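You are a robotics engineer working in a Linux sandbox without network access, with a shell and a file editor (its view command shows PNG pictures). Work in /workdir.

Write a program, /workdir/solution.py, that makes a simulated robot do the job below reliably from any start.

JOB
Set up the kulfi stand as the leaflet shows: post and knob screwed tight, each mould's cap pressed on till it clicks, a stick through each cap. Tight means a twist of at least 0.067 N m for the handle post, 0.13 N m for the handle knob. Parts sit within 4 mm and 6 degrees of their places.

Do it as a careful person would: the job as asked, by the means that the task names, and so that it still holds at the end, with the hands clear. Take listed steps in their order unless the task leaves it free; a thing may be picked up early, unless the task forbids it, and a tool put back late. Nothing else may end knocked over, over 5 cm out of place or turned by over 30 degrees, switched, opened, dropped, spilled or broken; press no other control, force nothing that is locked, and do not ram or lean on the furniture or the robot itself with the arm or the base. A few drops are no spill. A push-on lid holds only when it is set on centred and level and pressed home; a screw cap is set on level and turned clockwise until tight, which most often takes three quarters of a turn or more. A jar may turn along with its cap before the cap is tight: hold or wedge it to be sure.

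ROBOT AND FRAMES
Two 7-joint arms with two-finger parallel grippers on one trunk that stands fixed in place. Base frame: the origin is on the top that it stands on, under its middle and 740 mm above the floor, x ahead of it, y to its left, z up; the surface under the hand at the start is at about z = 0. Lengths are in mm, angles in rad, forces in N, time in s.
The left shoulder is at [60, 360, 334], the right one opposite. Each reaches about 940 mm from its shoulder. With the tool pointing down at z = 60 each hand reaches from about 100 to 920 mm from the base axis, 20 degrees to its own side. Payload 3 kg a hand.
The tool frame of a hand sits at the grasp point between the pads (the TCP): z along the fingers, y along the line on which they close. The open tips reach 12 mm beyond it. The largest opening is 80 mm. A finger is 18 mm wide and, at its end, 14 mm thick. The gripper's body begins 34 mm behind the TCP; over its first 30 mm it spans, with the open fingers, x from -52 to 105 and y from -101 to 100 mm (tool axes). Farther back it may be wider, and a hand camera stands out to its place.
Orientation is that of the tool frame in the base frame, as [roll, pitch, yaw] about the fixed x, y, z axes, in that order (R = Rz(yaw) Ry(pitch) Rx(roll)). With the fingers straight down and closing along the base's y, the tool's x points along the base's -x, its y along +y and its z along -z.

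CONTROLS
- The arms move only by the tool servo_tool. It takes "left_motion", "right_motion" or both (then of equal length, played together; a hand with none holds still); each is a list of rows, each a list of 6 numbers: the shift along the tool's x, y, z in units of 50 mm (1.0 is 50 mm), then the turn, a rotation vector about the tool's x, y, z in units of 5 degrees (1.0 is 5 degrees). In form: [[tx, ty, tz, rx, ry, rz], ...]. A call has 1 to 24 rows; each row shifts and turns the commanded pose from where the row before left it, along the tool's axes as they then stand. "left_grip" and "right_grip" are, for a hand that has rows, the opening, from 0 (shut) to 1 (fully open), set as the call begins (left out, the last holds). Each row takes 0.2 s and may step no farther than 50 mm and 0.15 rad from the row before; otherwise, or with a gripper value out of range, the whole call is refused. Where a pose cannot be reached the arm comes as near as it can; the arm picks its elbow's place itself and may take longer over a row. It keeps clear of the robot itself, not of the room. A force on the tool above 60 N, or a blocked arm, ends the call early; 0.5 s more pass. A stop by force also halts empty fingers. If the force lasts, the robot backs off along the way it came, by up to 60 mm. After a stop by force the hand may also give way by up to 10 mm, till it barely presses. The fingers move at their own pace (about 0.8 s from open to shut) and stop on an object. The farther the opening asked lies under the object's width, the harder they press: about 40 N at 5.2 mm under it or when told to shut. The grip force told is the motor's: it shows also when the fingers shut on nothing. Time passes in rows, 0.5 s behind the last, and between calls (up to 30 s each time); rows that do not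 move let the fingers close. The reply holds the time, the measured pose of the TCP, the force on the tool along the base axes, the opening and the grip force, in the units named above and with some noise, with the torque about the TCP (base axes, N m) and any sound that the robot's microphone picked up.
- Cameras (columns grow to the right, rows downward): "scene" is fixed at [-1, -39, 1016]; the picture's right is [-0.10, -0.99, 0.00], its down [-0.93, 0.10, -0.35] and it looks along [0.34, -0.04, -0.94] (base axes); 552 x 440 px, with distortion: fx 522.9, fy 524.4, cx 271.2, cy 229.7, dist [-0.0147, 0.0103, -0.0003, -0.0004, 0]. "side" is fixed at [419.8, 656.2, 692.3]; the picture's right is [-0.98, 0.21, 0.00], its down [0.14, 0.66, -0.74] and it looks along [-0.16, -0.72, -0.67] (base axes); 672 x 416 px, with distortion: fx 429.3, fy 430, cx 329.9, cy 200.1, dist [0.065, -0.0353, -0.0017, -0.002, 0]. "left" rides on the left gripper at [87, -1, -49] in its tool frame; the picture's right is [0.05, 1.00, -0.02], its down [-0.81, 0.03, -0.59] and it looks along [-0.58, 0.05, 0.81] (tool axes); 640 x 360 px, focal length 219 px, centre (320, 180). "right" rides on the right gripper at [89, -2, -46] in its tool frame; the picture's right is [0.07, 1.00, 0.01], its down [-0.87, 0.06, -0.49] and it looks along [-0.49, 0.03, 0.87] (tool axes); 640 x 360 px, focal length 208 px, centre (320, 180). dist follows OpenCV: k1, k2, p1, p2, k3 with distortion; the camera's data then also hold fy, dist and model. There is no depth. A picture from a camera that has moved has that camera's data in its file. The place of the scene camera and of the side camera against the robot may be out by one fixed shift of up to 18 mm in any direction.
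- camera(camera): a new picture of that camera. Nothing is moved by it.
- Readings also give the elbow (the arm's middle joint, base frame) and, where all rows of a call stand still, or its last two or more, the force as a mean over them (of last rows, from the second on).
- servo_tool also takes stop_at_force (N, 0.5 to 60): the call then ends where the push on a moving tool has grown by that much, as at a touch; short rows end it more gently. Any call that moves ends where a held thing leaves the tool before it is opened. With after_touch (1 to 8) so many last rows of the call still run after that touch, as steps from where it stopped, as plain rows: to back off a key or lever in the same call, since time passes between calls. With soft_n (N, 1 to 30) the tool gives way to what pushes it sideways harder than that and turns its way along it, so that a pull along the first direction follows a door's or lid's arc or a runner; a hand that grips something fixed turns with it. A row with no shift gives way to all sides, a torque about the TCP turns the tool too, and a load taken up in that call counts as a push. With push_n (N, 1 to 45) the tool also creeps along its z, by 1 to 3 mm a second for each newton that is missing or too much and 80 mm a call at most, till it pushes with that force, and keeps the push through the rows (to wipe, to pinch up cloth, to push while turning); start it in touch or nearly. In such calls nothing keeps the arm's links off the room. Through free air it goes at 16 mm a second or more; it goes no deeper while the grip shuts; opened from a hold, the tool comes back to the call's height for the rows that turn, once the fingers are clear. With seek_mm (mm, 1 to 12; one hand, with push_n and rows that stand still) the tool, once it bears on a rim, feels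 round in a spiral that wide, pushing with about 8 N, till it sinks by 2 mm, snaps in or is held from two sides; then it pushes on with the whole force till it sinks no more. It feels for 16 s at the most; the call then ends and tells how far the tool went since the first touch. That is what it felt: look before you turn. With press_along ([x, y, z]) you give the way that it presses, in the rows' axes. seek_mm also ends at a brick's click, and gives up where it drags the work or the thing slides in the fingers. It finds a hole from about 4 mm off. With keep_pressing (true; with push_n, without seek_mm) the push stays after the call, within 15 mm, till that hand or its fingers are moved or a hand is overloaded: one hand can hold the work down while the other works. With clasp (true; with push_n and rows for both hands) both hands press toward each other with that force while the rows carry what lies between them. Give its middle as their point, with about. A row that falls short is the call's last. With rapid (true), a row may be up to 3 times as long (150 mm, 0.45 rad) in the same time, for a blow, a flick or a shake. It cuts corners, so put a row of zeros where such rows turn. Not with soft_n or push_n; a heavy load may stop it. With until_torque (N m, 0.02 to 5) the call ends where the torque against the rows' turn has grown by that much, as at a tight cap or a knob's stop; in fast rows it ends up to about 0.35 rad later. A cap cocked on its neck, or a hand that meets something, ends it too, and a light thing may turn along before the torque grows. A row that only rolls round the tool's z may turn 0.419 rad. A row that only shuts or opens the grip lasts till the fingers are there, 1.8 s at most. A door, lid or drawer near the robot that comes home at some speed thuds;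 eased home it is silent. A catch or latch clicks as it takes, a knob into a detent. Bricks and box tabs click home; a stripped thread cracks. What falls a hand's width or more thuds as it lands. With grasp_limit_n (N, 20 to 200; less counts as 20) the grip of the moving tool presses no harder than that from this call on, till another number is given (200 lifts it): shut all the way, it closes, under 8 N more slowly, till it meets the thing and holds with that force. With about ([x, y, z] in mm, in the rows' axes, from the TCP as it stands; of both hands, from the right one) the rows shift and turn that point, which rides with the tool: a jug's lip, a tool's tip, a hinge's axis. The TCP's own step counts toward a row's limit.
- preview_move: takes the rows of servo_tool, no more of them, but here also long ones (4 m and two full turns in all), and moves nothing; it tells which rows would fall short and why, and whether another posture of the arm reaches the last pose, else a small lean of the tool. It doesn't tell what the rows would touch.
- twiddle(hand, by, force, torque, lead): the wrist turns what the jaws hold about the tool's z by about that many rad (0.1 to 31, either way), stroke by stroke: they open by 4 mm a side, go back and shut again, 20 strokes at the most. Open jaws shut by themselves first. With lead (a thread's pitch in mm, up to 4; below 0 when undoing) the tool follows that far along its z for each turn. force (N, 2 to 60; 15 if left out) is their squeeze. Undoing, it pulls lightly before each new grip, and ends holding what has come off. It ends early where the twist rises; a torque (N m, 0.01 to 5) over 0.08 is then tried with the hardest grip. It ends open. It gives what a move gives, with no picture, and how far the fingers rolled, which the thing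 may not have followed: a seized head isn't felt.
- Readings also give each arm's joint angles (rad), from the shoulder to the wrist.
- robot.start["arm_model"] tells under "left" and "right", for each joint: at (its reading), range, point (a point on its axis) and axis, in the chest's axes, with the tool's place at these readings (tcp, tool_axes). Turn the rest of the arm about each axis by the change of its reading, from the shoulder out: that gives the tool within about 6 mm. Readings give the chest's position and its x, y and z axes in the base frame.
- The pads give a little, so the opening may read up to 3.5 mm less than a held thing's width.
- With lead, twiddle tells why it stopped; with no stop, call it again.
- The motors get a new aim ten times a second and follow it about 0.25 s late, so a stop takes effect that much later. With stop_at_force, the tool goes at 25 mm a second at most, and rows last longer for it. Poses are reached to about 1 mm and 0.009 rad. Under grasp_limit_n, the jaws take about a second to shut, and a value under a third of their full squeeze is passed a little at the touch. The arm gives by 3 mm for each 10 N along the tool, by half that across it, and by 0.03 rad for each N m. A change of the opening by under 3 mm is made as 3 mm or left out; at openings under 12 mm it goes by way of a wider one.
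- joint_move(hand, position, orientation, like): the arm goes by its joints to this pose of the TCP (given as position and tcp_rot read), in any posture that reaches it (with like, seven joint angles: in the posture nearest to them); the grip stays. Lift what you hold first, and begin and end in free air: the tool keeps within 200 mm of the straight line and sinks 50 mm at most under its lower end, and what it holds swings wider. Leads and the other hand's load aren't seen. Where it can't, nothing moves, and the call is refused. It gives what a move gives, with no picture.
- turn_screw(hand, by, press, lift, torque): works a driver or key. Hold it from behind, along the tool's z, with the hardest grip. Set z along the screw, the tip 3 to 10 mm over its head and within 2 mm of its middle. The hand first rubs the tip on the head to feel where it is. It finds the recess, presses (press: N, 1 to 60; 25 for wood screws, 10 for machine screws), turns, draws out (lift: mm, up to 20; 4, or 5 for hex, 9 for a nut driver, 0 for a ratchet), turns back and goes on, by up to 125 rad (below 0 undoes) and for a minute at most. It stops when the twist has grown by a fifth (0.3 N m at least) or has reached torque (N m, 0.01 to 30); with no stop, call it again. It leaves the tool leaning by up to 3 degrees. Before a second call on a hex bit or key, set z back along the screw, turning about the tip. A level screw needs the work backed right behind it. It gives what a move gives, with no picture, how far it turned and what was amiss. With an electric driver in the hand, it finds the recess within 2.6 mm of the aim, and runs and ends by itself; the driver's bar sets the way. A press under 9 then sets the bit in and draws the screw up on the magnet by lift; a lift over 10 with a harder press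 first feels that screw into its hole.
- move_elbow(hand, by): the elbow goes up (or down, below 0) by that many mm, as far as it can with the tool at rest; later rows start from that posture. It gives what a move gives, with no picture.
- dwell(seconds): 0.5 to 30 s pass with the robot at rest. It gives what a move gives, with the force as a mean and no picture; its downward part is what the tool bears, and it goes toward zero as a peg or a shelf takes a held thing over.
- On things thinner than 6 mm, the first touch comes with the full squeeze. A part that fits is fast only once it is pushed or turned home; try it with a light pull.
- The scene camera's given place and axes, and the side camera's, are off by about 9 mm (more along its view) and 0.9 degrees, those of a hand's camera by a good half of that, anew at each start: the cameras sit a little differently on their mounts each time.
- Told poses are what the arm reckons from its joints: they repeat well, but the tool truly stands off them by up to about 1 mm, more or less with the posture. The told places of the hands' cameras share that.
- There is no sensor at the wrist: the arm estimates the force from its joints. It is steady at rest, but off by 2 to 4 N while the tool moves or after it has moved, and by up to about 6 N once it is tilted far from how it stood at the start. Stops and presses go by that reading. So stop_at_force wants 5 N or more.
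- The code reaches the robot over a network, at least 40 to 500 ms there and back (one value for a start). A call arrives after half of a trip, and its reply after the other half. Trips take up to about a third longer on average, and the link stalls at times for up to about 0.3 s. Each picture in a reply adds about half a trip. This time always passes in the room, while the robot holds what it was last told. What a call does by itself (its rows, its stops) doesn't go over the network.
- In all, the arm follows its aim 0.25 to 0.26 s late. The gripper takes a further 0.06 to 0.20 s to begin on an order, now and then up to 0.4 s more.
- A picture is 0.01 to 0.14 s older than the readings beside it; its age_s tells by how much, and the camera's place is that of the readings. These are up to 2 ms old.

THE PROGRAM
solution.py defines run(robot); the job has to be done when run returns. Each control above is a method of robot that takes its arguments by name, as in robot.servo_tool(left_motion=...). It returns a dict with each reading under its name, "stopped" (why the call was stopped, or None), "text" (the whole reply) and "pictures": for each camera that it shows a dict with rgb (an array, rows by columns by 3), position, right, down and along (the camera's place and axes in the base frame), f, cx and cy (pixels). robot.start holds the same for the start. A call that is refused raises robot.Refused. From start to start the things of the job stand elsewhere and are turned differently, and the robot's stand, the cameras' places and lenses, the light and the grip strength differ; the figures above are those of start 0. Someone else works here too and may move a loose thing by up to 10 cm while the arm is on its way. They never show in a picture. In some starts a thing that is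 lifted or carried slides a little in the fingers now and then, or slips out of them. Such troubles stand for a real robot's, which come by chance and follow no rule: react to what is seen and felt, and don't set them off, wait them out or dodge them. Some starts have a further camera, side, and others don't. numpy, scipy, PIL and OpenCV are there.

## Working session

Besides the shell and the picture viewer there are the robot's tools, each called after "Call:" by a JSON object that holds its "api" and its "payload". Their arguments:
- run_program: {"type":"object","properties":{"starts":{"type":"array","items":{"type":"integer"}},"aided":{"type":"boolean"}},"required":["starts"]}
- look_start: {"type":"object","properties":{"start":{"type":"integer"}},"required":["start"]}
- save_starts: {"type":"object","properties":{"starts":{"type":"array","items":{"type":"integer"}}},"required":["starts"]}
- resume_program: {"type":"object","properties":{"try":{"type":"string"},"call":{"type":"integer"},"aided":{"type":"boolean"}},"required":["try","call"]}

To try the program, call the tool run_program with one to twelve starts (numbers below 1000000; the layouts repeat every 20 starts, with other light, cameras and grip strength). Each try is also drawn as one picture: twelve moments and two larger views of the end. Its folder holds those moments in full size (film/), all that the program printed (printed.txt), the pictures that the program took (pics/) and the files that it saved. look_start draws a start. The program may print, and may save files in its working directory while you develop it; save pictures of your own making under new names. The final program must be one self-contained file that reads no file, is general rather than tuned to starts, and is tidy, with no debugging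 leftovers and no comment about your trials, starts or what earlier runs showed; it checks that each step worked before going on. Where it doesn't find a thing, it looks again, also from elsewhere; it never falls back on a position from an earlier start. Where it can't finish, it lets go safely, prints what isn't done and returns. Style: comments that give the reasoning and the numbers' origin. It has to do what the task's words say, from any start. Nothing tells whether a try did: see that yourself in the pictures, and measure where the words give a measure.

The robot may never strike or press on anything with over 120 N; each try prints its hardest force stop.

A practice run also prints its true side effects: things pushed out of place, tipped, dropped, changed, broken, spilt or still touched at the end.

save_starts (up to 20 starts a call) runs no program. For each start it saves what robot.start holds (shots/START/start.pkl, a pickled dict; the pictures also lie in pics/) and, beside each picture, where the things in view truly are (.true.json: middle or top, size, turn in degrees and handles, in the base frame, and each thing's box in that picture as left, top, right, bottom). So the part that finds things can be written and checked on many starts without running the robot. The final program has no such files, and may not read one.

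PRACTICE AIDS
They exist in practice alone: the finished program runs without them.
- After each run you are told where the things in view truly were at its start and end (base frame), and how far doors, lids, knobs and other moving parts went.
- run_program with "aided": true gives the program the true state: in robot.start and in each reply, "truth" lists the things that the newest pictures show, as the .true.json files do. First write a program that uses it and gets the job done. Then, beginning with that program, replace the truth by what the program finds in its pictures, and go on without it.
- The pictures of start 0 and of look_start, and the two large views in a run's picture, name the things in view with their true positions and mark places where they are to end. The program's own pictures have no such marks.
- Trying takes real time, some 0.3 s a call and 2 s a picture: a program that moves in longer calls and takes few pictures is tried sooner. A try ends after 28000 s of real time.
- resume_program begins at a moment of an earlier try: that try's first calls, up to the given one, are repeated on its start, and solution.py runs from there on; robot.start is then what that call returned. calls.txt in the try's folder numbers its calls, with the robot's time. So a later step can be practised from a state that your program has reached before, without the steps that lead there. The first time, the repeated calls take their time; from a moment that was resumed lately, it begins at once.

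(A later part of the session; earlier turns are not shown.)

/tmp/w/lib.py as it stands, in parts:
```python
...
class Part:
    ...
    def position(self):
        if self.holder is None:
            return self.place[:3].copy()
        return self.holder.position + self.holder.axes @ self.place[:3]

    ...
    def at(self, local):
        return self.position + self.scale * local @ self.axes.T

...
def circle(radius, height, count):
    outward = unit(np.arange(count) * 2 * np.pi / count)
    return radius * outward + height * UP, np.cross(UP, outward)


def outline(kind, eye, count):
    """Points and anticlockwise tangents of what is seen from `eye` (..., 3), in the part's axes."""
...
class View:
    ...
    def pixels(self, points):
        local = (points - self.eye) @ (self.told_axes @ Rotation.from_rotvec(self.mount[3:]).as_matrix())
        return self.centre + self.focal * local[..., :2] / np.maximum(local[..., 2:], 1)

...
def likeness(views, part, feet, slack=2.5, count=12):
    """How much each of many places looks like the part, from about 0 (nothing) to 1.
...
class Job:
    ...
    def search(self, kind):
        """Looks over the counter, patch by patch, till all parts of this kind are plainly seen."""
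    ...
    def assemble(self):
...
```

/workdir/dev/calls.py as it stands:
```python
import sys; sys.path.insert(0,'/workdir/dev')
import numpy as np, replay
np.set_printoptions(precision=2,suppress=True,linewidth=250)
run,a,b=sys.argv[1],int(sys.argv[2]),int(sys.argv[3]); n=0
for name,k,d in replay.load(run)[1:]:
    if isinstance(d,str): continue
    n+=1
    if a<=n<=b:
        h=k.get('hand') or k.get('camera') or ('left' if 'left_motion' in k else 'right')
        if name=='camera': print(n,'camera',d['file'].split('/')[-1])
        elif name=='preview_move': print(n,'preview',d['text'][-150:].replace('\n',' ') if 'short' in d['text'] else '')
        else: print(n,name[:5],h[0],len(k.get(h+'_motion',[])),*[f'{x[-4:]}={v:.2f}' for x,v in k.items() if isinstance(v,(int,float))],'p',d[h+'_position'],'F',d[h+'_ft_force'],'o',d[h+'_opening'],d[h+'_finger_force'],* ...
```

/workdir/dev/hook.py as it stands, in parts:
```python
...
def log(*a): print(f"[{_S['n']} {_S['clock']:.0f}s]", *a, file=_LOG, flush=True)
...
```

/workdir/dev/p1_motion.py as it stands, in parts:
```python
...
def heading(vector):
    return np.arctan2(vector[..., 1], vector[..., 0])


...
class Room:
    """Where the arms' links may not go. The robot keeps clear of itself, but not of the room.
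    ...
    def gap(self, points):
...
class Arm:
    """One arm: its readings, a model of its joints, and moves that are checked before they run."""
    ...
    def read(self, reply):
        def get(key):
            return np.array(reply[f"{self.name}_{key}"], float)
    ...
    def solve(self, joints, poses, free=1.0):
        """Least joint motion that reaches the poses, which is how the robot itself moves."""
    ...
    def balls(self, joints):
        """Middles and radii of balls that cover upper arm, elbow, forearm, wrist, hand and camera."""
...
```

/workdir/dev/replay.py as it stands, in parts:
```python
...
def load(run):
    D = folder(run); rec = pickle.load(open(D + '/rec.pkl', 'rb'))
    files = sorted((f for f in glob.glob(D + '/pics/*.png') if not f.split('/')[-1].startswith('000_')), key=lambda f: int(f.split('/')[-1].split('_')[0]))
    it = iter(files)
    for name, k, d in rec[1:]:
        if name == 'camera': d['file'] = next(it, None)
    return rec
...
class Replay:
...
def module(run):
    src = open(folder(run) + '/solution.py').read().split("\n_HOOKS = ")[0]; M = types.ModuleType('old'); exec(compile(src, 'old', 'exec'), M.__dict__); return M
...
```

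```bash
cd /tmp/w; cat > t.py <<'E'
from plan import *
import replay,pickle,types
from scipy.spatial.transform import Rotation as Ro
out=[]
for s in (40,41,42,43,44,48,49,50,66):
  rec=replay.load(f'032_start{s}'); r=types.SimpleNamespace(start=rec[0][2]); A={h:M.Arm(r,h,M.Room()) for h in ('left','right')}; n=0; last=None
  for name,k,d in rec[1:]:
    if isinstance(d,str):
        if name=='joint_move' and last!=n: a=A[k['hand']]; o=[b for b in A.values() if b is not a][0]; c,rr=a.balls(np.array([k['like']])); c2,r2=o.balls(o.joints[None]); print('REF',s,n,k['hand'],a.pose,a.joints,np.array(k['like']),'mast',round((a.room.gap(c)-rr).min()),'other',round((np.linalg.norm(c[0][:,None]-c2[0],axis=2)-rr[:,None]-r2).min()))
        last=n; continue
    n+=1
    for h,a in A.items():
        if name=='servo_tool' and len(k.get(h+'_motion',[]))>2 and not d['stopped']:
            p,R,q=a.position,a.axes,a.joints[None]; Q=[]
            for row in np.array(k[h+'_motion']):
                p=p+R@row[:3]*50; R=R@Ro.from_rotvec(np.radians(5*row[3:])).as_matrix()
                q=a.solve(q,np.array([[*p,M.heading(R[:,1])-np.pi/2,np.arctan2(R[2,0],-R[2,2])]]))[0]; Q.append(q[0])
            Q=np.array(Q); out.append((s,n,Q[:,3].max(),np.abs(Q[:,5]).min(),np.abs(Q[-1]-d[h+'_joint angles']).max(),Q[:,5].min(),np.abs(Q[:,2]).max()))
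    for h,a in A.items():
        if h+'_joint angles' in d: a.read(d)
o=np.array(out); np.save('flow.npy',o)
for lo,hi in zip((0,2.8,2.9,2.93,2.95,2.96,2.97,2.98,2.99,3.0),(2.8,2.9,2.93,2.95,2.96,2.97,2.98,2.99,3.0,4)):
    m=(o[:,2]>=lo)&(o[:,2]<hi)
    if m.any(): print(lo,hi,m.sum(),np.percentile(o[m,4],[50,90,99,100]))
print(o[o[:,4]>0.2])
E
python3 t.py 2>&1 | sed 's/  */ /g' 
```

```text
REF 41 748 right [ 400.5 -456. 191.9 2.95 0.2 ] [ 1.19 0.25 -1.65 2.47 -2.57 -0.57 -0.73] [-0.27 -0.41 0. 2.98 0.05 0.37 -3.27] mast 255 other 508
REF 43 289 left [ 286.6 -261.5 204. -1.23 0.55] [ 1.12 0.94 0.2 0.92 -0.14 1.84 0.06] [ 1.22 0.93 0. 0.93 -0. 1.83 -0. ] mast 125 other 96
REF 43 290 left [ 286.6 -261.5 204. -1.23 0.55] [ 1.12 0.94 0.2 0.92 -0.14 1.84 0.06] [ 1.22 0.93 0. 0.93 -0. 1.83 -0. ] mast 125 other 96
REF 43 304 left [ 284.2 -160.2 206.2 -1.41 0.8 ] [ 0.64 0.94 0.89 1.3 -0.61 2.03 0.15] [ 1.22 0.72 0. 1.34 -0.14 1.87 -0.18] mast 140 other 89
REF 43 311 left [ 287.1 -260.8 203.9 -1.22 0.54] [ 1.13 0.93 0.17 0.95 -0.12 1.82 0.05] [ 1.22 0.91 0. 0.96 -0. 1.81 0. ] mast 126 other 96
REF 43 737 right [ 370.9 -564.8 194.7 2.6 0.3] [ 1.11 0.08 -1.79 2.44 -2.85 -0.43 -0.36] [-0.58 -0.36 0. 2.99 0.04 0.22 -3.22] mast 241 other 507
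REF 44 580 right [314.6 408.3 264.9 4.27 0.6 ] [ 0.8 0.75 0.58 1.46 -0.82 0.52 -2.52] [ 1.25 0.65 0. 1.52 -0.19 0.39 -2.87] mast 137 other 89
REF 44 581 right [314.6 408.3 264.9 4.27 0.6 ] [ 0.8 0.75 0.58 1.46 -0.82 0.52 -2.52] [ 1.25 0.65 0. 1.52 -0.19 0.39 -2.87] mast 137 other 89
REF 48 268 right [ 29.2 113.6 218.7 1.64 0.3 ] [ 1.11 0.11 0.53 2.21 -0.06 1.13 0.04] [ 1.64 0.1 0. 2.21 -0. 1.13 -0. ] mast 24 other 94
REF 48 552 left [ 196.1 -154.9 185.6 -1.44 0.45] [ 0.8 0.46 0.58 1.88 -0.27 1.35 0.07] [ 1.33 0.39 0. 1.89 -0.05 1.31 -0.09] mast 153 other 102
REF 49 857 right [215.3 103.3 184.5 1.5 0.75] [ 1.02 0.48 0.32 1.81 -0.24 1.63 -0.06] [ 1.3 0.46 0. 1.81 -0.13 1.61 -0.15] mast 146 other 121
REF 49 884 right [ 226.4 -207.5 187. 0.77 0.7 ] [ 2.71 0.75 -1.87 2.73 0.5 1.51 -0.56] [ 0.75 -0.27 0. 2.77 -0.01 1.34 -0.01] mast 173 other 423
REF 49 885 right [ 226.4 -207.5 187. 0.77 0.7 ] [ 2.71 0.75 -1.87 2.73 0.5 1.51 -0.56] [ 0.75 -0.27 0. 2.77 -0.01 1.34 -0.01] mast 173 other 423
0 2.8 2091 [0.01 0.04 0.12 0.75]
2.8 2.9 332 [0.01 0.03 0.11 0.16]
2.9 2.93 163 [0.01 0.03 0.11 0.12]
2.93 2.95 113 [0.01 0.03 0.07 0.08]
2.95 2.96 48 [0.01 0.04 0.09 0.11]
2.96 2.97 41 [0.01 0.03 0.6 0.97]
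2.97 2.98 41 [0.01 0.03 1.02 1.63]
2.98 2.99 11 [0.02 0.05 2.53 2.81]
2.99 3.0 1 [0.01 0.01 0.01 0.01]
3.0 4 1 [0.01 0.01 0.01 0.01]
[[ 41. 740. 2.97 0.05 0.97 -0.3 0.74]
 [ 41. 748. 2.99 0.05 2.81 -0.13 0.3 ]
 [ 42. 186. 2.69 0.43 0.42 0.43 0.79]
 [ 43. 301. 1.47 1.69 0.75 1.69 0.09]
 [ 43. 737. 2.63 0.07 0.4 -0.49 1.76]
 [ 48. 544. 1.9 1.25 0.47 1.25 0.1 ]
 [ 49. 435. 2.49 0.54 0.21 0.54 0.67]
 [ 49. 881. 2.97 0.65 1.63 0.65 0.15]
 [ 50. 350. 2.67 0.53 0.36 0.53 1.31]]
```

```bash
cd /tmp/w; cat > t.py <<'E'
import sys; sys.path[:0]=['/workdir/dev']
import numpy as np, replay, cv2, data
np.set_printoptions(precision=2, suppress=True, linewidth=200)
import pickle
ims=[]
for s in map(int,sys.argv[1:]):
    run=f'032_start{s}'; M=replay.module(run); j=M.Job(replay.Replay(run,70)); adj=M.adjust
    def adjust(matches,free,tol=0.5):
        adj(matches,free,tol)
        if tol==2:
            st=j.stand; lk=np.array([M.likeness([m.view],st,st.position[None],2)[0] for m in matches]); print(s,j.robot.n,lk,'scale',j.scale,st.place,free[0][0]*[1,1,1,57,57,57])
            if lk.min()<0.152:
                v=matches[lk.argmin()].view; im=np.nan_to_num(v.colours*1.3-15).clip(0,255).astype(np.uint8)[...,::-1].copy(); c=v.pixels(st.at(M.UP*30)).astype(int)
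                im=cv2.resize(im,None,fx=2,fy=2,interpolation=cv2.INTER_CUBIC)
                for p in v.pixels(st.at(M.outline(M.STAND,M.UP,24)[0])): cv2.circle(im,tuple((2*p+0.5).round().astype(int)),1,(0,0,255),-1)
                ims.append(cv2.getRectSubPix(im,(400,400),tuple(map(float,2*c))))
    M.adjust=adjust
    try: j.assemble()
    except replay.Stop: pass
cv2.imwrite('/workdir/v/a.png',np.hstack(ims[:4]))
E
python3 t.py 43 45 52 66 40 2>&1 | sed 's/  */ /g'; for s in 43 45 52 66; do grep -h "< find_stand\|< calib" /workdir/runs/032_start$s/log.txt | sed 's/  */ /g'; done
```

```text
43 30 [0.26 0.15 0.25 0.28 0.29 0.24] scale [1.06] [ 284.9 -161.18 -6.35 0. 0. 0.41] [ 4. -1.22 -5.75 0.32 0.26 0.03]
Trying again: the pictures of the stand don't agree
43 54 [0.24 0.16 0.31 0.28 0.25 0.21] scale [1.06] [ 284.86 -161.28 -7.59 0. 0. 0.41] [ 4.33 -1.53 -4.56 0.29 0.22 0.05]
45 28 [0.27 0.26 0.27 0.28 0.18 0.26] scale [1.01] [312.63 -74.27 -2.38 0. 0. 0.53] [-0.41 1.58 -1.55 0.62 -0.29 0.17]
45 62 [0.26 0.13 0.16 0.11 0.19 0.21] scale [1.07] [311.93 -73.94 -4.46 0. 0. 0.52] [-7.07 -0.03 -4.1 -0. -0.19 0.06]
Trying again: the pictures of the stand don't agree
52 29 [0.36 0.31 0.35 0.32 0.33 0.37] scale [1.06] [ 337.92 -105.64 -4.03 0. 0. 0.71] [ 2.86 0.71 -2.15 0.21 0.17 0.11]
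52 65 [0.2 0.14 0.22 0.26 0.22 0.29] scale [1.06] [ 337.9 -105.2 -6.9 0. 0. 0.7] [ 2.93 -0.84 -1.27 0.09 0.22 -0.67]
Trying again: the pictures of the stand don't agree
66 28 [0.35 0.28 0.35 0.27 0.25 0.3 ] scale [0.93] [285.01 163.66 -9.26 0. 0. 0.68] [-3.86 8. -3.74 0.23 -0.39 0.52]
66 66 [0.21 0.11 0.23 0.21 0.38 0.24] scale [0.94] [284.79 163.66 -10.12 0. 0. 0.68] [-1.78 2.25 2.89 -0.25 0.04 0.25]
Trying again: the pictures of the stand don't agree
40 27 [0.33 0.27 0.33 0.32 0.34 0.34] scale [0.94] [299.81 -28.89 0.31 0. 0. 0.58] [ 2.62 3.62 8.5 0.02 -0.1 0.09]
40 63 [0.29 0.19 0.26 0.23 0.25 0.25] scale [0.96] [299.25 -29.28 -1.15 0. 0. 0.59] [-5.6 1.48 9.36 0.21 0.19 -0.08]
[5 12s] < find_stand = [ 292. -167. -5. 0. 0. 0.44] [1.06] err[ 7. -7. 0.5] room -6
[65 99s] < calibrate right = [ 3.17 -1.49 -6.47 0.24 0.4 0.14] [ 284.71 -161.11 -5.98 0. 0. 0.41] 1.061 err[-0.3 -1.1 -0.4]
[101 158s] < calibrate left = [-2.72 -1.03 -2.92 0.28 0.1 -0.29] [ 284.86 -160.51 -5.49 0. 0. 0.42] 1.061 err[-0.1 -0.5 0.1]
[6 15s] < find_stand = [313. -72. -5. 0. 0. 0.52] [1.02] err[ 1. 2. -1.8] room -1
[38 61s] < calibrate right = [-0.73 2.91 -6.36 0.84 -0.25 0.3 ] [312.19 -74.37 -2.8 0. 0. 0.52] 1.028 err[ 0.2 -0.4 0.6]
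[5 12s] < find_stand = [ 340. -109. -5. 0. 0. 0.7] [1.06] err[ 2. -3. -0.5] room 11
[41 56s] < calibrate right = [ 2.68 -0.06 -2.84 0.02 0.22 0.19] [ 337.79 -105.63 -4.19 0. 0. 0.71] 1.060 err[-0.2 0.4 0.3]
[5 15s] < find_stand = [277. 161. -5. 0. 0. 0.7] [0.9] err[-8. -3. 3.2] room 10
[38 54s] < calibrate right = [-3.15 7.97 -4.54 0.25 -0.55 0.71] [284.95 163.58 -9.61 0. 0. 0.68] 0.936 err[-0. -0.4 -0.3]
[100 143s] < calibrate left = [-3.11 0.64 3.52 -0.61 0.3 0.29] [284.57 163.43 -10.09 0. 0. 0.68] 0.937 err[-0.4 -0.6 -0.7]
```

View /workdir/v/a.png

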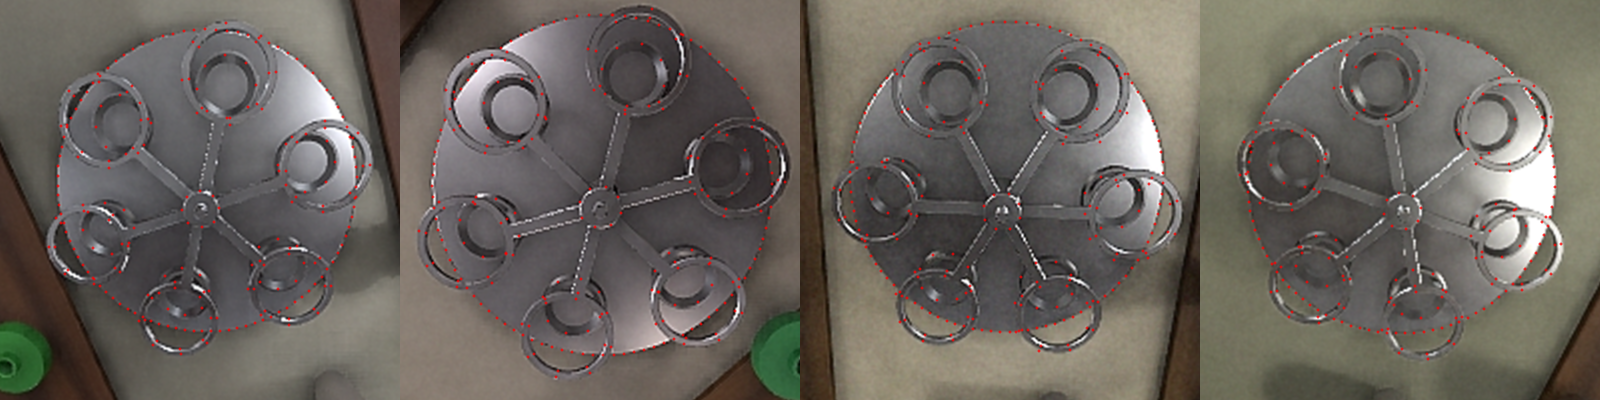

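```bash
cd /workdir; g() { grep -E "^\[($2) " runs/032_start$1/log.txt | sed 's/  */ /g; s/\[ /[/g; s/ \]/]/g' | grep -v "survey\|says no" | cut -c1-${3:-170}; }; g 50 "12[89][0-9]|13[0-2][0-9]"; python3 dev/calls.py 032_start50 1306 1313 | cut -c1-150; echo; g 48 "7[4-6][0-9]";  python3 dev/calls.py 032_start48 750 768 | cut -c1-130; echo; g 40 "13[0-9]|41[0-9]|42[0-3]"; g 43 "28[0-9]|29[0-5]"
```

```text
[1281 1580s] < track_stand (V,V) = 0.15 [321.06 36.05 -6. 27.89] err[0.1 0. -0.]
[1281 1580s] < add stick = 0.75 off [0.9 -0.55 -1.77] err[0.5 0.8 -1.1]
[1281 1580s] > add stick
[1281 1580s] < choose_part stick = (right,stick[446.87 -228.17 0.44])
[1291 1590s] < nearest stick [446.87 -228.17 0.44] = [446.87 -228.17 0.44 0. 0. 0.] 0.53 err[-0.1 -0.2 -1.7]
[1293 1590s] < choose_grasp right stick[446.87 -228.17 0.44] (V,V,V) = ([446.87 -228.17 125.66 0.33 0.3],True)
[1302 1602s] < take stick = open 4.8 w 6.3 held [-37.03 0. 119.55 0. 0. 0.]
[1308 1609s] < track_stand (V) = 0.34 [321.21 36.26 -6. 27.82] err[0.2 0.3 -0.]
[1310 1610s] < track_stand (V) = 0.17 [321.24 36.12 -6. 27.8] err[0.2 0.1 -0.]
[1311 1611s] < bring right = (1,[324. 101.18 132.57 1.05 0.3]) held [-36. -0.2 120.47 -0.02 0.03 -0.01]
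[1312 1616s] stopped: stopped in row 20 (right hand): the force on the tool changed by as much as was asked; the commanded pose now 
[1312 1616s] < lower right [324. 101.18 132.57 1.05 0.3] 8 = 16.03
[1312 1616s] !! TROUBLE a stick did not go in in add
[1312 1616s] > recover
[1314 1619s] > add stick
[1318 1620s] < track_stand (V) = 0.51 [321.06 35.76 -6. 27.89] err[0.1 -0.2 -0.]
[1320 1622s] < track_stand (V) = 0.53 [321.13 36.25 -6. 27.86] err[0.1 0.3 -0.]
[1323 1625s] < bring right = (1,[324.31 101.68 132.53 1.05 0.3]) held [-35.77 0.05 120.51 0.03 -0.12 0.01]
[1324 1630s] stopped: stopped in row 20 (right hand): the force on the tool changed by as much as was asked; the commanded pose now 
[1324 1630s] < lower right [324.31 101.68 132.53 1.05 0.3] 8 = 16.07
[1324 1630s] !! TROUBLE a stick did not go in in add
[1324 1630s] > recover
[1326 1633s] > add stick
1306 servo r 14 p [322.6, 100.3, 287.7] F [-1.4, 0.6, 2.4] o 4.8 37.9  
1307 joint r 0 p [322.6, 100.5, 288.0] F [-1.5, 0.4, 1.2] o 4.8 38.0  
1308 camera 1371_right.png
1309 servo r 3 p [323.6, 99.9, 240.6] F [-1.6, -0.2, 2.4] o 4.8 38.1  
1310 camera 1373_right.png
1311 servo r 2 p [324.1, 101.5, 235.2] F [-2.2, -0.1, 1.6] o 4.8 38.0  
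1312 servo r 24 orce=7.00 p [324.5, 101.5, 148.6] F [-1.6, 0.2, 3.0] o 4.8 38.1 STOP 
1313 servo r 3 p [324.5, 101.5, 148.6] F [-1.7, 0.1, 2.7] o 4.8 37.6  

[745 1158s] < track_stand (V) = 0.28 [247.47 -119.01 -7.32 33.8] err[-0.5 -1. -0.2]
[747 1160s] < track_stand (V) = 0.64 [247.98 -118.79 -7.32 33.88] err[-0. -0.8 -0.2]
[750 1164s] < bring right = (1,[243.53 -56.79 94.06 0.64 0.22]) held [-3.36 0.66 14.52 0.03 -1.47 0.01]
[751 1166s] stopped: stopped in row 8 (right hand): the force on the tool changed by as much as was asked; the commanded pose now l
[751 1166s] < lower right [243.53 -56.79 94.06 0.64 0.22] 3 = 1.84
[757 1176s] > push_cap right [243.53 -56.79 94.06 0.64 0.22]
[761 1182s] stopped: stopped in row 9 (right hand): the force on the tool changed by as much as was asked; the commanded pose now l
[761 1182s] < lower right [243.53 -56.79 111.12 0.64 0.22] = 0.88
[766 1190s] heard: snap
750 servo r 2 p [244.1, -57.6, 110.8] F [1.2, 0.5, 1.6] o 48.1 57.2  
751 servo r 8 orce=7.00 p [244.1, -56.0, 95.9] F [2.0, -2.0, 1.3] o 48.1 57.4 STOP 
752 servo r 5 p [244.0, -55.7, 95.5] F [2.9, -0.1, 14.2] o 48.1 57.2  
753 servo r 5 p [244.4, -55.0, 95.1] F [0.0, -1.6, 22.3] o 48.1 57.5  
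754 servo r 5 p [245.3, -53.8, 95.0] F [-0.2, -0.5, 34.1] o 48.1 56.9  
755 servo r 4 p [244.1, -56.3, 95.9] F [1.8, 1.5, 3.6] o 48.1 56.8  
756 servo r 1 grip=0.68 p [243.0, -56.0, 94.7] F [1.9, -0.9, -0.7] o 54.1 0.1  
757 servo r 3 p [243.7, -56.3, 139.9] F [3.2, -1.7, 0.8] o 54.1 0.2  
758 servo r 2 p [243.4, -57.3, 130.8] F [2.9, 1.8, 0.6] o 54.1 0.0  
759 servo r 2 p [243.7, -56.6, 131.2] F [2.4, 2.1, 1.0] o 54.1 0.1  
760 servo r 1 grip=0.00 p [243.7, -56.7, 131.1] F [2.4, 2.1, 0.9] o 0.0 44.3  
761 servo r 9 orce=7.00 p [243.9, -55.8, 112.0] F [0.8, -0.3, 1.5] o 0.0 45.0 STOP 
762 servo r 4 p [243.8, -55.6, 111.8] F [1.7, 0.3, 7.6] o 0.0 44.8  
763 servo r 4 p [244.5, -55.0, 111.9] F [2.2, 0.7, 14.8] o 0.0 44.4  
764 servo r 4 p [245.5, -53.9, 111.6] F [2.3, 1.3, 24.4] o 0.0 44.4  
765 servo r 4 p [246.2, -53.6, 111.0] F [2.9, 1.3, 28.2] o 0.0 44.2  
766 servo r 4 p [246.2, -53.4, 110.3] F [1.4, -1.6, 36.2] o 0.0 44.1  snap
767 servo r 6 p [243.0, -56.9, 141.6] F [2.5, 0.1, 0.2] o 0.0 44.4  
768 servo r 4 p [243.4, -57.1, 185.6] F [2.3, -1.7, 0.0] o 0.0 44.2  

[133 175s] < track_stand (V,V) = 2.82 [299.14 -28.94 -0.47 33.68] err[-0.9 0.1 -0.1]
[133 175s] !! TROUBLE the stand has been moved in bring/check
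[133 175s] > recover
[134 177s] > add post
[138 179s] < track_stand (V) = 2.91 [298.22 -28.97 -0.47 31.7] err[-1.8 0. -0.1]
[410 618s] < track_stand (V) = 0.96 [299.38 -27.32 -0.47 31.28] err[-0.6 -0.3 -0.1]
[412 620s] < track_stand (V) = 3.05 [300.02 -28.92 -0.47 31.92] err[0. -1.9 -0.1]
[418 627s] < track_stand (V,V) = 3.12 [299.26 -27.49 -0.47 30.41] err[-0.7 -0.5 -0.1]
[418 627s] !! TROUBLE the stand has been moved in bring/check
[418 627s] > recover
[419 629s] > add mould
[282 448s] < track_stand (V) = 4.51 [285.21 -160.43 -5.49 20.06] err[0.2 -0.4 0.1]
[287 456s] joints off left [286.83 -261.48 203.93 -1.22 0.55] [1.21 0.93 0.02 0.93 -0.01 1.83 0.01] [1.12 0.94 0.2 0.92 -0.14 1.84 0.06]
[288 456s] < track_stand (V,V) = 4.82 [284.83 -160.08 -5.49 23.89] err[-0.2 -0.1 0.1]
[288 456s] !! TROUBLE the stand has been moved in bring/check
[288 456s] > recover
[289 458s] REFUSED joint_move it found no way there; nothing moved
[289 458s] > add knob
[289 458s] REFUSED joint_move it found no way there; nothing moved
[290 458s] REFUSED joint_move it found no way there; nothing moved
[294 463s] < track_stand (V) = 0.88 [284.66 -160.47 -5.49 23.48] err[-0.3 -0.5 0.1]
```

```bash
cd /workdir; cat > dev/stat.py <<'E'
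import sys,glob,re,numpy as np
np.set_printoptions(precision=1,suppress=True,linewidth=200)
num=lambda s:np.array(s.split(),float)
for D in sorted(glob.glob(f'/workdir/runs/{sys.argv[1]}*')):
    sl=[];errs={};low={};leans={};kind=None;tw=[];lk={};ne={}
    for l in open(D+'/log.txt'):
        if m:=re.search(r'> add (\w+)',l): kind=m[1]
        if m:=re.search(r'< take .* held \[([^]]*)\]',l): h=num(m[1])
        if m:=re.search(r'^\[(\d+) .*< bring .*,\[([^]]*)\]\) held \[([^]]*)\]',l):
            d=num(m[3])-h; leans.setdefault(kind,[]).append(round(num(m[2])[4],1))
            if np.abs(d[:3]).max()>2.5 or abs(d[4])>3: sl.append(f'{m[1]}{kind}{d[[0,1,2,4]]}')
        if m:=re.search(r'< add (\w+) = ([-.\d]+) off \[([^]]*)\]',l): errs.setdefault(m[1],[]).append(num(m[3])); lk.setdefault(m[1],[]).append(float(m[2]))
        if m:=re.search(r'< lower .* = ([-.\d]+)',l): low.setdefault(kind,[]).append(float(m[1]))
        if m:=re.search(r'< mean_twist 4 = ([-.\d]+)',l): tw.append(float(m[1]))
        if m:=re.search(r'< nearest (\w+).* ([.\d]+) err\[([^]]*)\]',l): ne.setdefault(m[1],[]).append(num(m[3]))
    print(D.split('_')[-1],'slides',*sl,'| twist',np.round(np.array(tw[::2][:len(tw)//2])-tw[1::2],2).tolist(),'| low',*[f'{k[0]}{min(v):.1f}..{max(v):.1f}' for k,v in low.items()],'| off',*[f'{k[0]}{np.abs(v).max(0)}{min(lk[k])}' for k,v in errs.items() if k[0] in 'mcs'],'| lean',*[f'{k[0]}{max(v)}' for k,v in leans.items()],'| loose',*[f'{k[0]}{np.abs(v).max(0)}' for k,v in ne.items() if np.abs(v).max()>2])
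E
python3 dev/stat.py 032 | sed 's/  */ /g; s/\[ /[/g; s/ \]/]/g'
```

```text
start40 slides | twist [0.25, 0.46] | low p-0.5..-0.5 k0.3..0.3 m0.7..1.6 c-0.4..0.6 s-3.6..-2.0 | off m[0.7 0.6 0.1]0.89 c[0.6 1.6 2.1]0.77 s[2.6 1.7 2.5]0.31 | lean p0.3 k0.9 m0.6 c0.8 s0.3 | loose s[0.6 0.6 2.6]
start41 slides | twist [0.22, 0.32] | low p-1.6..-1.6 k-3.7..-3.7 m0.1..0.8 c-1.7..-1.7 | off m[0.8 0.8 1.2]0.87 c[0.1 0.3 1.9]0.82 | lean p0.3 k0.3 m0.5 c0.7 | loose
start42 slides 672cap[-0.8 -0.5 -2.5 -3.3] | twist [0.25, 0.44] | low p-0.8..-0.8 k-3.9..-3.9 m0.6..1.8 c-1.9..0.4 s-3.8..-2.6 | off m[0.4 0.9 1.5]0.85 c[0.6 1.3 2.9]0.86 s[2. 1.8 3.7]0.67 | lean p0.7 k0.9 m0.7 c0.7 s0.3 | loose s[0.8 1.3 2.7]
start43 slides | twist [0.01, 0.48, 0.01, 0.94] | low p-1.6..-1.6 k-2.9..-2.9 m0.2..1.1 | off m[0.5 0.4 1.]0.9 | lean p-0.0 k0.8 m0.6 | loose
start44 slides | twist [0.38, 0.52] | low p-1.9..-1.9 k-3.6..-3.6 m-0.3..1.1 c-1.0..0.2 | off m[1.1 0.8 0.9]0.88 c[0.7 1.4 1.7]0.82 | lean p0.8 k1.0 m0.6 c0.9 | loose
start45 slides | twist [] | low | off | lean | loose
start48 slides 465mould[1.1 -0.2 -3.1 -1.] 1071stick[-2.6 0.4 -0.8 -1.6] | twist [0.43, -0.06, 0.77] | low p-2.5..-2.5 k2.8..4.7 m0.1..2.7 c0.7..1.9 s-2.2..-1.7 | off m[1.5 1. 0.9]0.86 c[0.6 1.8 0.9]0.85 s[1.8 2.8 2.2]0.64 | lean p0.2 k0.4 m0.7 c0.8 s0.7 | loose
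start49 slides | twist [0.09, 0.29, 0.15, 0.06, -0.09, 0.21] | low p-2.1..-2.1 k-2.9..-2.9 m-0.3..1.3 c-1.7..-0.7 s-4.1..-1.2 | off m[0.9 0.3 1.1]0.86 c[1.2 1.4 2.]0.84 s[1.5 1.2 3.1]0.58 | lean p0.7 k0.2 m0.5 c0.8 s0.3 | loose s[0.5 0.6 2.9]
start50 slides 1335stick[2.8 0.2 2.1 0.] 1347stick[2.7 0.6 1.8 0.2] 1360stick[2.8 0.6 1.6 0.9] 1372stick[3.3 0.7 1.6 1.4] 1382stick[3.3 0.9 1.5 1.5] 1392stick[3.1 0.8 1.4 1.8] | twist [0.28, -0.11, -0.2, 0.6] | low p-2.2..-2.2 k-2.9..-2.9 m-0.3..1.8 c-0.2..1.9 s-1.0..16.1 | off m[0.7 0.7 1.5]0.86 c[1.8 1.1 1.6]0.8 s[0.9 1.2 4.]0.63 | lean p0.4 k0.7 m0.6 c0.7 s0.3 | loose
start52 slides | twist [] | low | off | lean | loose
start53 slides | twist [] | low | off | lean | loose
start66 slides | twist [0.15] | low p-1.5..-1.5 | off | lean p0.9 | loose
```

```bash
cd /workdir; cat > dev/tw.py <<'E'
import sys,glob,re,numpy as np
for D in sorted(glob.glob(f'/workdir/runs/{sys.argv[1]}*')):
    out=[];pend=None;stop=''
    for l in open(D+'/log.txt'):
        if m:=re.search(r'> tighten (\w+)',l): out.append(f'\n   {m[1]} y{yaw}'); pend=None; on=1
        if 'torque grew' in l: stop='S'
        if m:=re.search(r'< track_stand \(V,V\) = \S+ \[([^]]*)\]',l):
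            yaw=round(float(m[1].split()[-1]))
            if out and on: out.append(f'y{yaw}'); on=0
        if m:=re.search(r'< mean_twist (\d) = (\S+) z (\S+) yaw (\S+) push (\S+)',l):
            if pend is None: pend=m
            else: out.append(f"{'C' if m[1]!='1' else stop}[{float(pend[4]):.1f} {float(pend[2]):.2f}/{float(m[2]):.2f} {float(pend[5])-float(m[5]):.0f}N]"); pend=None; stop=''
    if out: print(D.split('_')[-1],*out)
E
python3 dev/tw.py 032 | sed 's/0\././g'
```

```text
start40 
   post y34 [-4.2 .02/.08 17N] [-4.2 -.08/-.02 17N] [-4.2 .05/-.05 20N] [-4.2 .00/.03 19N] [-4.2 .02/.06 17N] [-4.2 .14/.02 18N] S[-.7 .03/-.05 1N] C[.3 .27/.02 15N] y31 
   knob y31 [-4.1 .09/-.04 14N] [-4.1 -.09/.14 14N] [-4.1 .01/.04 14N] [-4.1 .06/.01 16N] [-4.1 .06/.09 14N] [-4.1 -.03/-.03 15N] [-4.1 -.02/-.04 15N] [-4.2 .04/-.03 16N] [-4.2 .03/-.01 18N] S[-.2 .08/-.07 2N] C[.3 .37/-.10 11N] y30
start41 
   post y30 [-4.2 -.01/-.01 16N] [-4.2 .07/.05 14N] [-4.2 -.03/-.06 15N] [-4.2 .05/-.05 14N] [-4.2 -.03/-.09 14N] S[-1.5 -.05/-.04 2N] C[.2 .15/-.07 12N] y12 
   knob y12 [-4.2 -.05/-.05 13N] [-4.2 .06/.08 12N] [-4.2 .01/-.04 14N] [-4.2 .03/.03 14N] [-4.2 -.10/-.10 13N] [-4.2 -.13/-.12 12N] [-4.2 .01/-.07 12N] S[-.4 -.15/-.11 1N] C[.3 .34/.02 13N] y-16
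start42 
   post y34 [-4.1 -.05/-.13 14N] [-4.1 .01/.02 16N] [-4.1 .07/-.04 16N] [-4.1 .02/-.05 16N] [-4.1 .02/.05 15N] [-4.1 .11/.04 27N] S[.2 .09/.04 1N] C[.3 .22/-.03 18N] y17 
   knob y17 [-4.1 .05/-.01 12N] [-4.1 .12/.07 14N] [-4.1 -.09/.03 13N] [-4.1 .02/.02 13N] [-4.1 .11/.03 14N] [-4.1 .08/.07 12N] [-4.1 .06/-.03 14N] [-4.1 .08/.00 14N] S[-2.9 -.11/-.08 2N] C[.3 .37/-.07 16N] y-4
start43 
   post y24 [-4.3 .06/-.04 14N] [-4.3 .21/.20 13N] [-4.3 .19/.14 13N] S[-.5 .08/-.05 1N] C[.1 -.11/-.12 14N] [-4.3 .00/.02 20N] [-4.3 .10/.17 18N] S[-1.7 .26/.21 -0N] C[.1 .59/.11 18N] y24 
   knob y24 [-4.3 .12/.14 12N] [-4.3 .15/.23 14N] S[-.8 .20/.08 1N] C[.1 .25/.23 13N] [-4.3 .10/.06 18N] [-4.3 .11/.07 19N] [-4.3 .14/.10 19N] [-4.3 .33/.22 20N] [-4.3 .31/.22 19N] [-4.3 .04/.09 16N] S[-1.0 .05/.07 0N] C[.1 .96/.02 16N] y8
start44 
   post y33 [-4.0 .16/.03 16N] [-4.0 .13/.07 14N] [-4.0 .05/.05 14N] [-4.0 .02/.02 15N] S[-2.4 .09/.05 0N] C[.4 .52/.14 16N] y25 
   knob y25 [-4.0 .07/.02 18N] [-4.0 .13/.12 18N] [-4.0 .12/.11 16N] [-4.0 .08/.06 17N] [-4.0 .11/.11 15N] [-4.0 .08/.05 16N] S[-3.6 .08/.02 -0N] C[.4 .67/.15 17N] y4
start48 
   post y44 [-4.3 -.09/-.17 14N] [-4.3 -.10/-.06 14N] [-4.3 .08/.09 12N] [-4.3 -.01/-.06 14N] S[-3.7 .00/.04 2N] C[.1 .52/.09 15N] y43 
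   knob y43 y43 [-4.3 -.05/-.06 13N] [-4.3 .09/.10 15N] [-4.3 -.05/-.11 12N] [-4.3 .05/.01 16N] [-4.3 .15/.09 11N] [-4.3 -.09/-.16 16N] S[-2.0 -.03/.04 3N] C[.1 .03/.09 15N] [-4.3 .09/.05 22N] [-4.3 .02/.01 23N] S[-2.5 .09/.09 0N] C[.1 .65/-.13 17N]
start49 
   post y22 [-4.1 -.05/-.24 14N] C[.3 -.11/-.20 17N] [-4.1 -.20/-.10 19N] [-4.1 -.20/-.16 20N] [-4.1 -.18/-.21 20N] S[-2.9 -.10/-.18 4N] 
   post y22 S[.4 -.17/-.17 2N] C[.3 .12/-.17 15N] y23 
   knob y23 [-.4 -.10/.01 11N] [-.4 .05/-.14 13N] C[4.0 .15/.00 12N] [-.4 -.02/-.02 20N] [-.4 .03/-.15 19N] C[4.0 .02/-.04 19N] [-.4 -.02/-.05 26N] [-.4 -.16/-.34 29N] C[4.0 -.03/.05 24N] S[3.8 -.14/-.15 1N] C[4.0 -.03/-.24 28N] y22
start50 
   post y28 [-4.0 -.04/-.17 15N] [-4.0 .04/-.09 16N] [-4.0 -.08/-.05 16N] [-4.0 .05/.05 19N] [-4.0 -.06/-.16 22N] S[.5 .08/.00 1N] C[.4 .07/-.20 14N] y26 
   knob y26 [-4.0 .09/-.07 12N] C[.4 -.06/.05 16N] [-4.0 -.12/.08 19N] S[-.1 -.02/-.03 1N] C[.4 -.15/.04 22N] [-4.0 -.06/-.15 25N] [-4.0 -.14/-.01 26N] [-4.0 .06/-.01 26N] [-4.0 -.06/-.04 26N] [-4.0 -.05/-.17 26N] S[-.4 .19/-.16 -0N] C[.4 .43/-.16 22N] y28
start66 
   post y39 y39 [-.4 .19/.34 11N] [-.4 .19/.15 12N] [-.4 .07/.03 14N] [-.4 .29/.14 11N] S[1.6 .08/.22 1N] C[4.0 .29/.13 12N]
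```

```bash
cd /workdir; python3 - <<'E'
import sys,re; sys.path.insert(0,'dev')
import replay,numpy as np
for s in (49,50,40):
    ns=[int(m[1]) for l in open(f'runs/032_start{s}/log.txt') if (m:=re.search(r'^\[(\d+) .*mean_twist 4',l))][::2]
    R=[r for r in replay.load(f'032_start{s}') if not isinstance(r[2],str)]
    for n in ns[-4:]:
        h='left' if 'left_motion' in R[n][1] else 'right'
        print(s,n,' '.join(f"{R[i][2][h+'_torque'][2]:.2f}"+('|' if i in(n-4,n,n+1,n+5) else '') for i in range(n-6,n+8)),' yaw',[round(R[i][2][h+'_joint angles'][6],3) for i in (n-4,n,n+1,n+2)])
print(R[n][2]['text'])
E
```

```text
49 391 -0.08 -0.11 -0.05| 0.16 0.15 0.14 0.14| 0.02| 0.02 0.00 -0.01 -0.01| 0.00 -0.21  yaw [-3.168, -2.864, -2.864, -2.864]
49 418 0.04 -0.01 -0.12| 0.02 0.01 0.03 0.03| -0.05| -0.04 -0.05 -0.03 -0.04| -0.03 -0.01  yaw [-3.18, -2.882, -2.88, -2.88]
49 445 -0.09 -0.11 0.01| -0.03 -0.03 -0.03 -0.04| 0.07| 0.05 0.07 0.05 0.04| 0.04 -0.07  yaw [-3.192, -2.913, -2.913, -2.913]
49 465 0.18 0.14 0.22| -0.01 -0.03 -0.05 -0.04| -0.05| -0.26 -0.25 -0.23 -0.24| -0.26 -0.09  yaw [-3.189, -2.899, -2.901, -2.899]
50 196 -0.14 -0.02 -0.02| 0.17 0.08 0.04 -0.01| -0.18| -0.21 -0.19 -0.21 -0.21| -0.20 -0.07  yaw [1.627, 1.316, 1.312, 1.312]
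50 281 -0.13 -0.11 -0.12| -0.05 -0.06 -0.07 -0.07| -0.06| 0.05 0.06 0.04 0.05| 0.03 -0.06  yaw [1.555, 1.264, 1.262, 1.246]
50 308 -0.06 -0.08 -0.10| -0.13 -0.16 -0.16 -0.15| -0.04| 0.04 0.04 0.06 0.04| 0.04 -0.07  yaw [1.531, 1.239, 1.237, 1.239]
50 363 -0.19 0.01 -0.20| 0.45 0.45 0.43 0.41| -0.15| -0.16 -0.16 -0.15 -0.17| -0.15 -0.09  yaw [1.056, 0.836, 0.82, 0.82]
40 220 0.03 0.06 0.11| 0.35 0.28 0.22 0.21| 0.04| 0.02 0.01 0.03 0.01| 0.03 -0.06  yaw [1.651, 1.382, 1.374, 1.374]
40 367 -0.05 -0.06 -0.06| 0.39 0.34 0.38 0.37| 0.15| -0.10 -0.10 -0.09 -0.09| -0.09 -0.02  yaw [1.634, 1.34, 1.335, 1.326]
clock: 566.7
left_position: [300.2, -27.0, 143.6]
left_tcp_rot: [3.142, -0.003, -2.873]
left_ft_force: [-3.8, 6.7, 12.3]
left_mean force: [-3.61, 6.37, 11.92]
left_torque: [-0.02, 0.08, 0.37]
left_opening: 27.5
left_finger_force: 33.9
left_joint angles: [0.478, 0.086, 0.525, 2.548, -0.08, 0.522, 1.34]
left_elbow: [127.9, 278.0, 642.8]
right_position: [579.3, -466.6, 299.3]
right_tcp_rot: [-3.14, -0.201, 2.946]
right_ft_force: [0.4, 0.3, -0.7]
right_mean force: [0.4, 0.31, -0.66]
right_torque: [-0.02, -0.05, 0.05]
right_opening: 80.0
right_finger_force: 0.0
right_joint angles: [-0.138, 0.094, -0.065, 2.002, 0.002, 1.248, -0.009]
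right_elbow: [170.1, -380.9, 640.8]
left joints allow a turn about the tool's z of: [5.585, -0.698]
chest position: [0.1, -0.0, 334.0]
chest axes: [[1.0, 0.0, 0.0001], [0.0, 1.0, 0.0], [-0.0001, 0.0, 1.0]]
```

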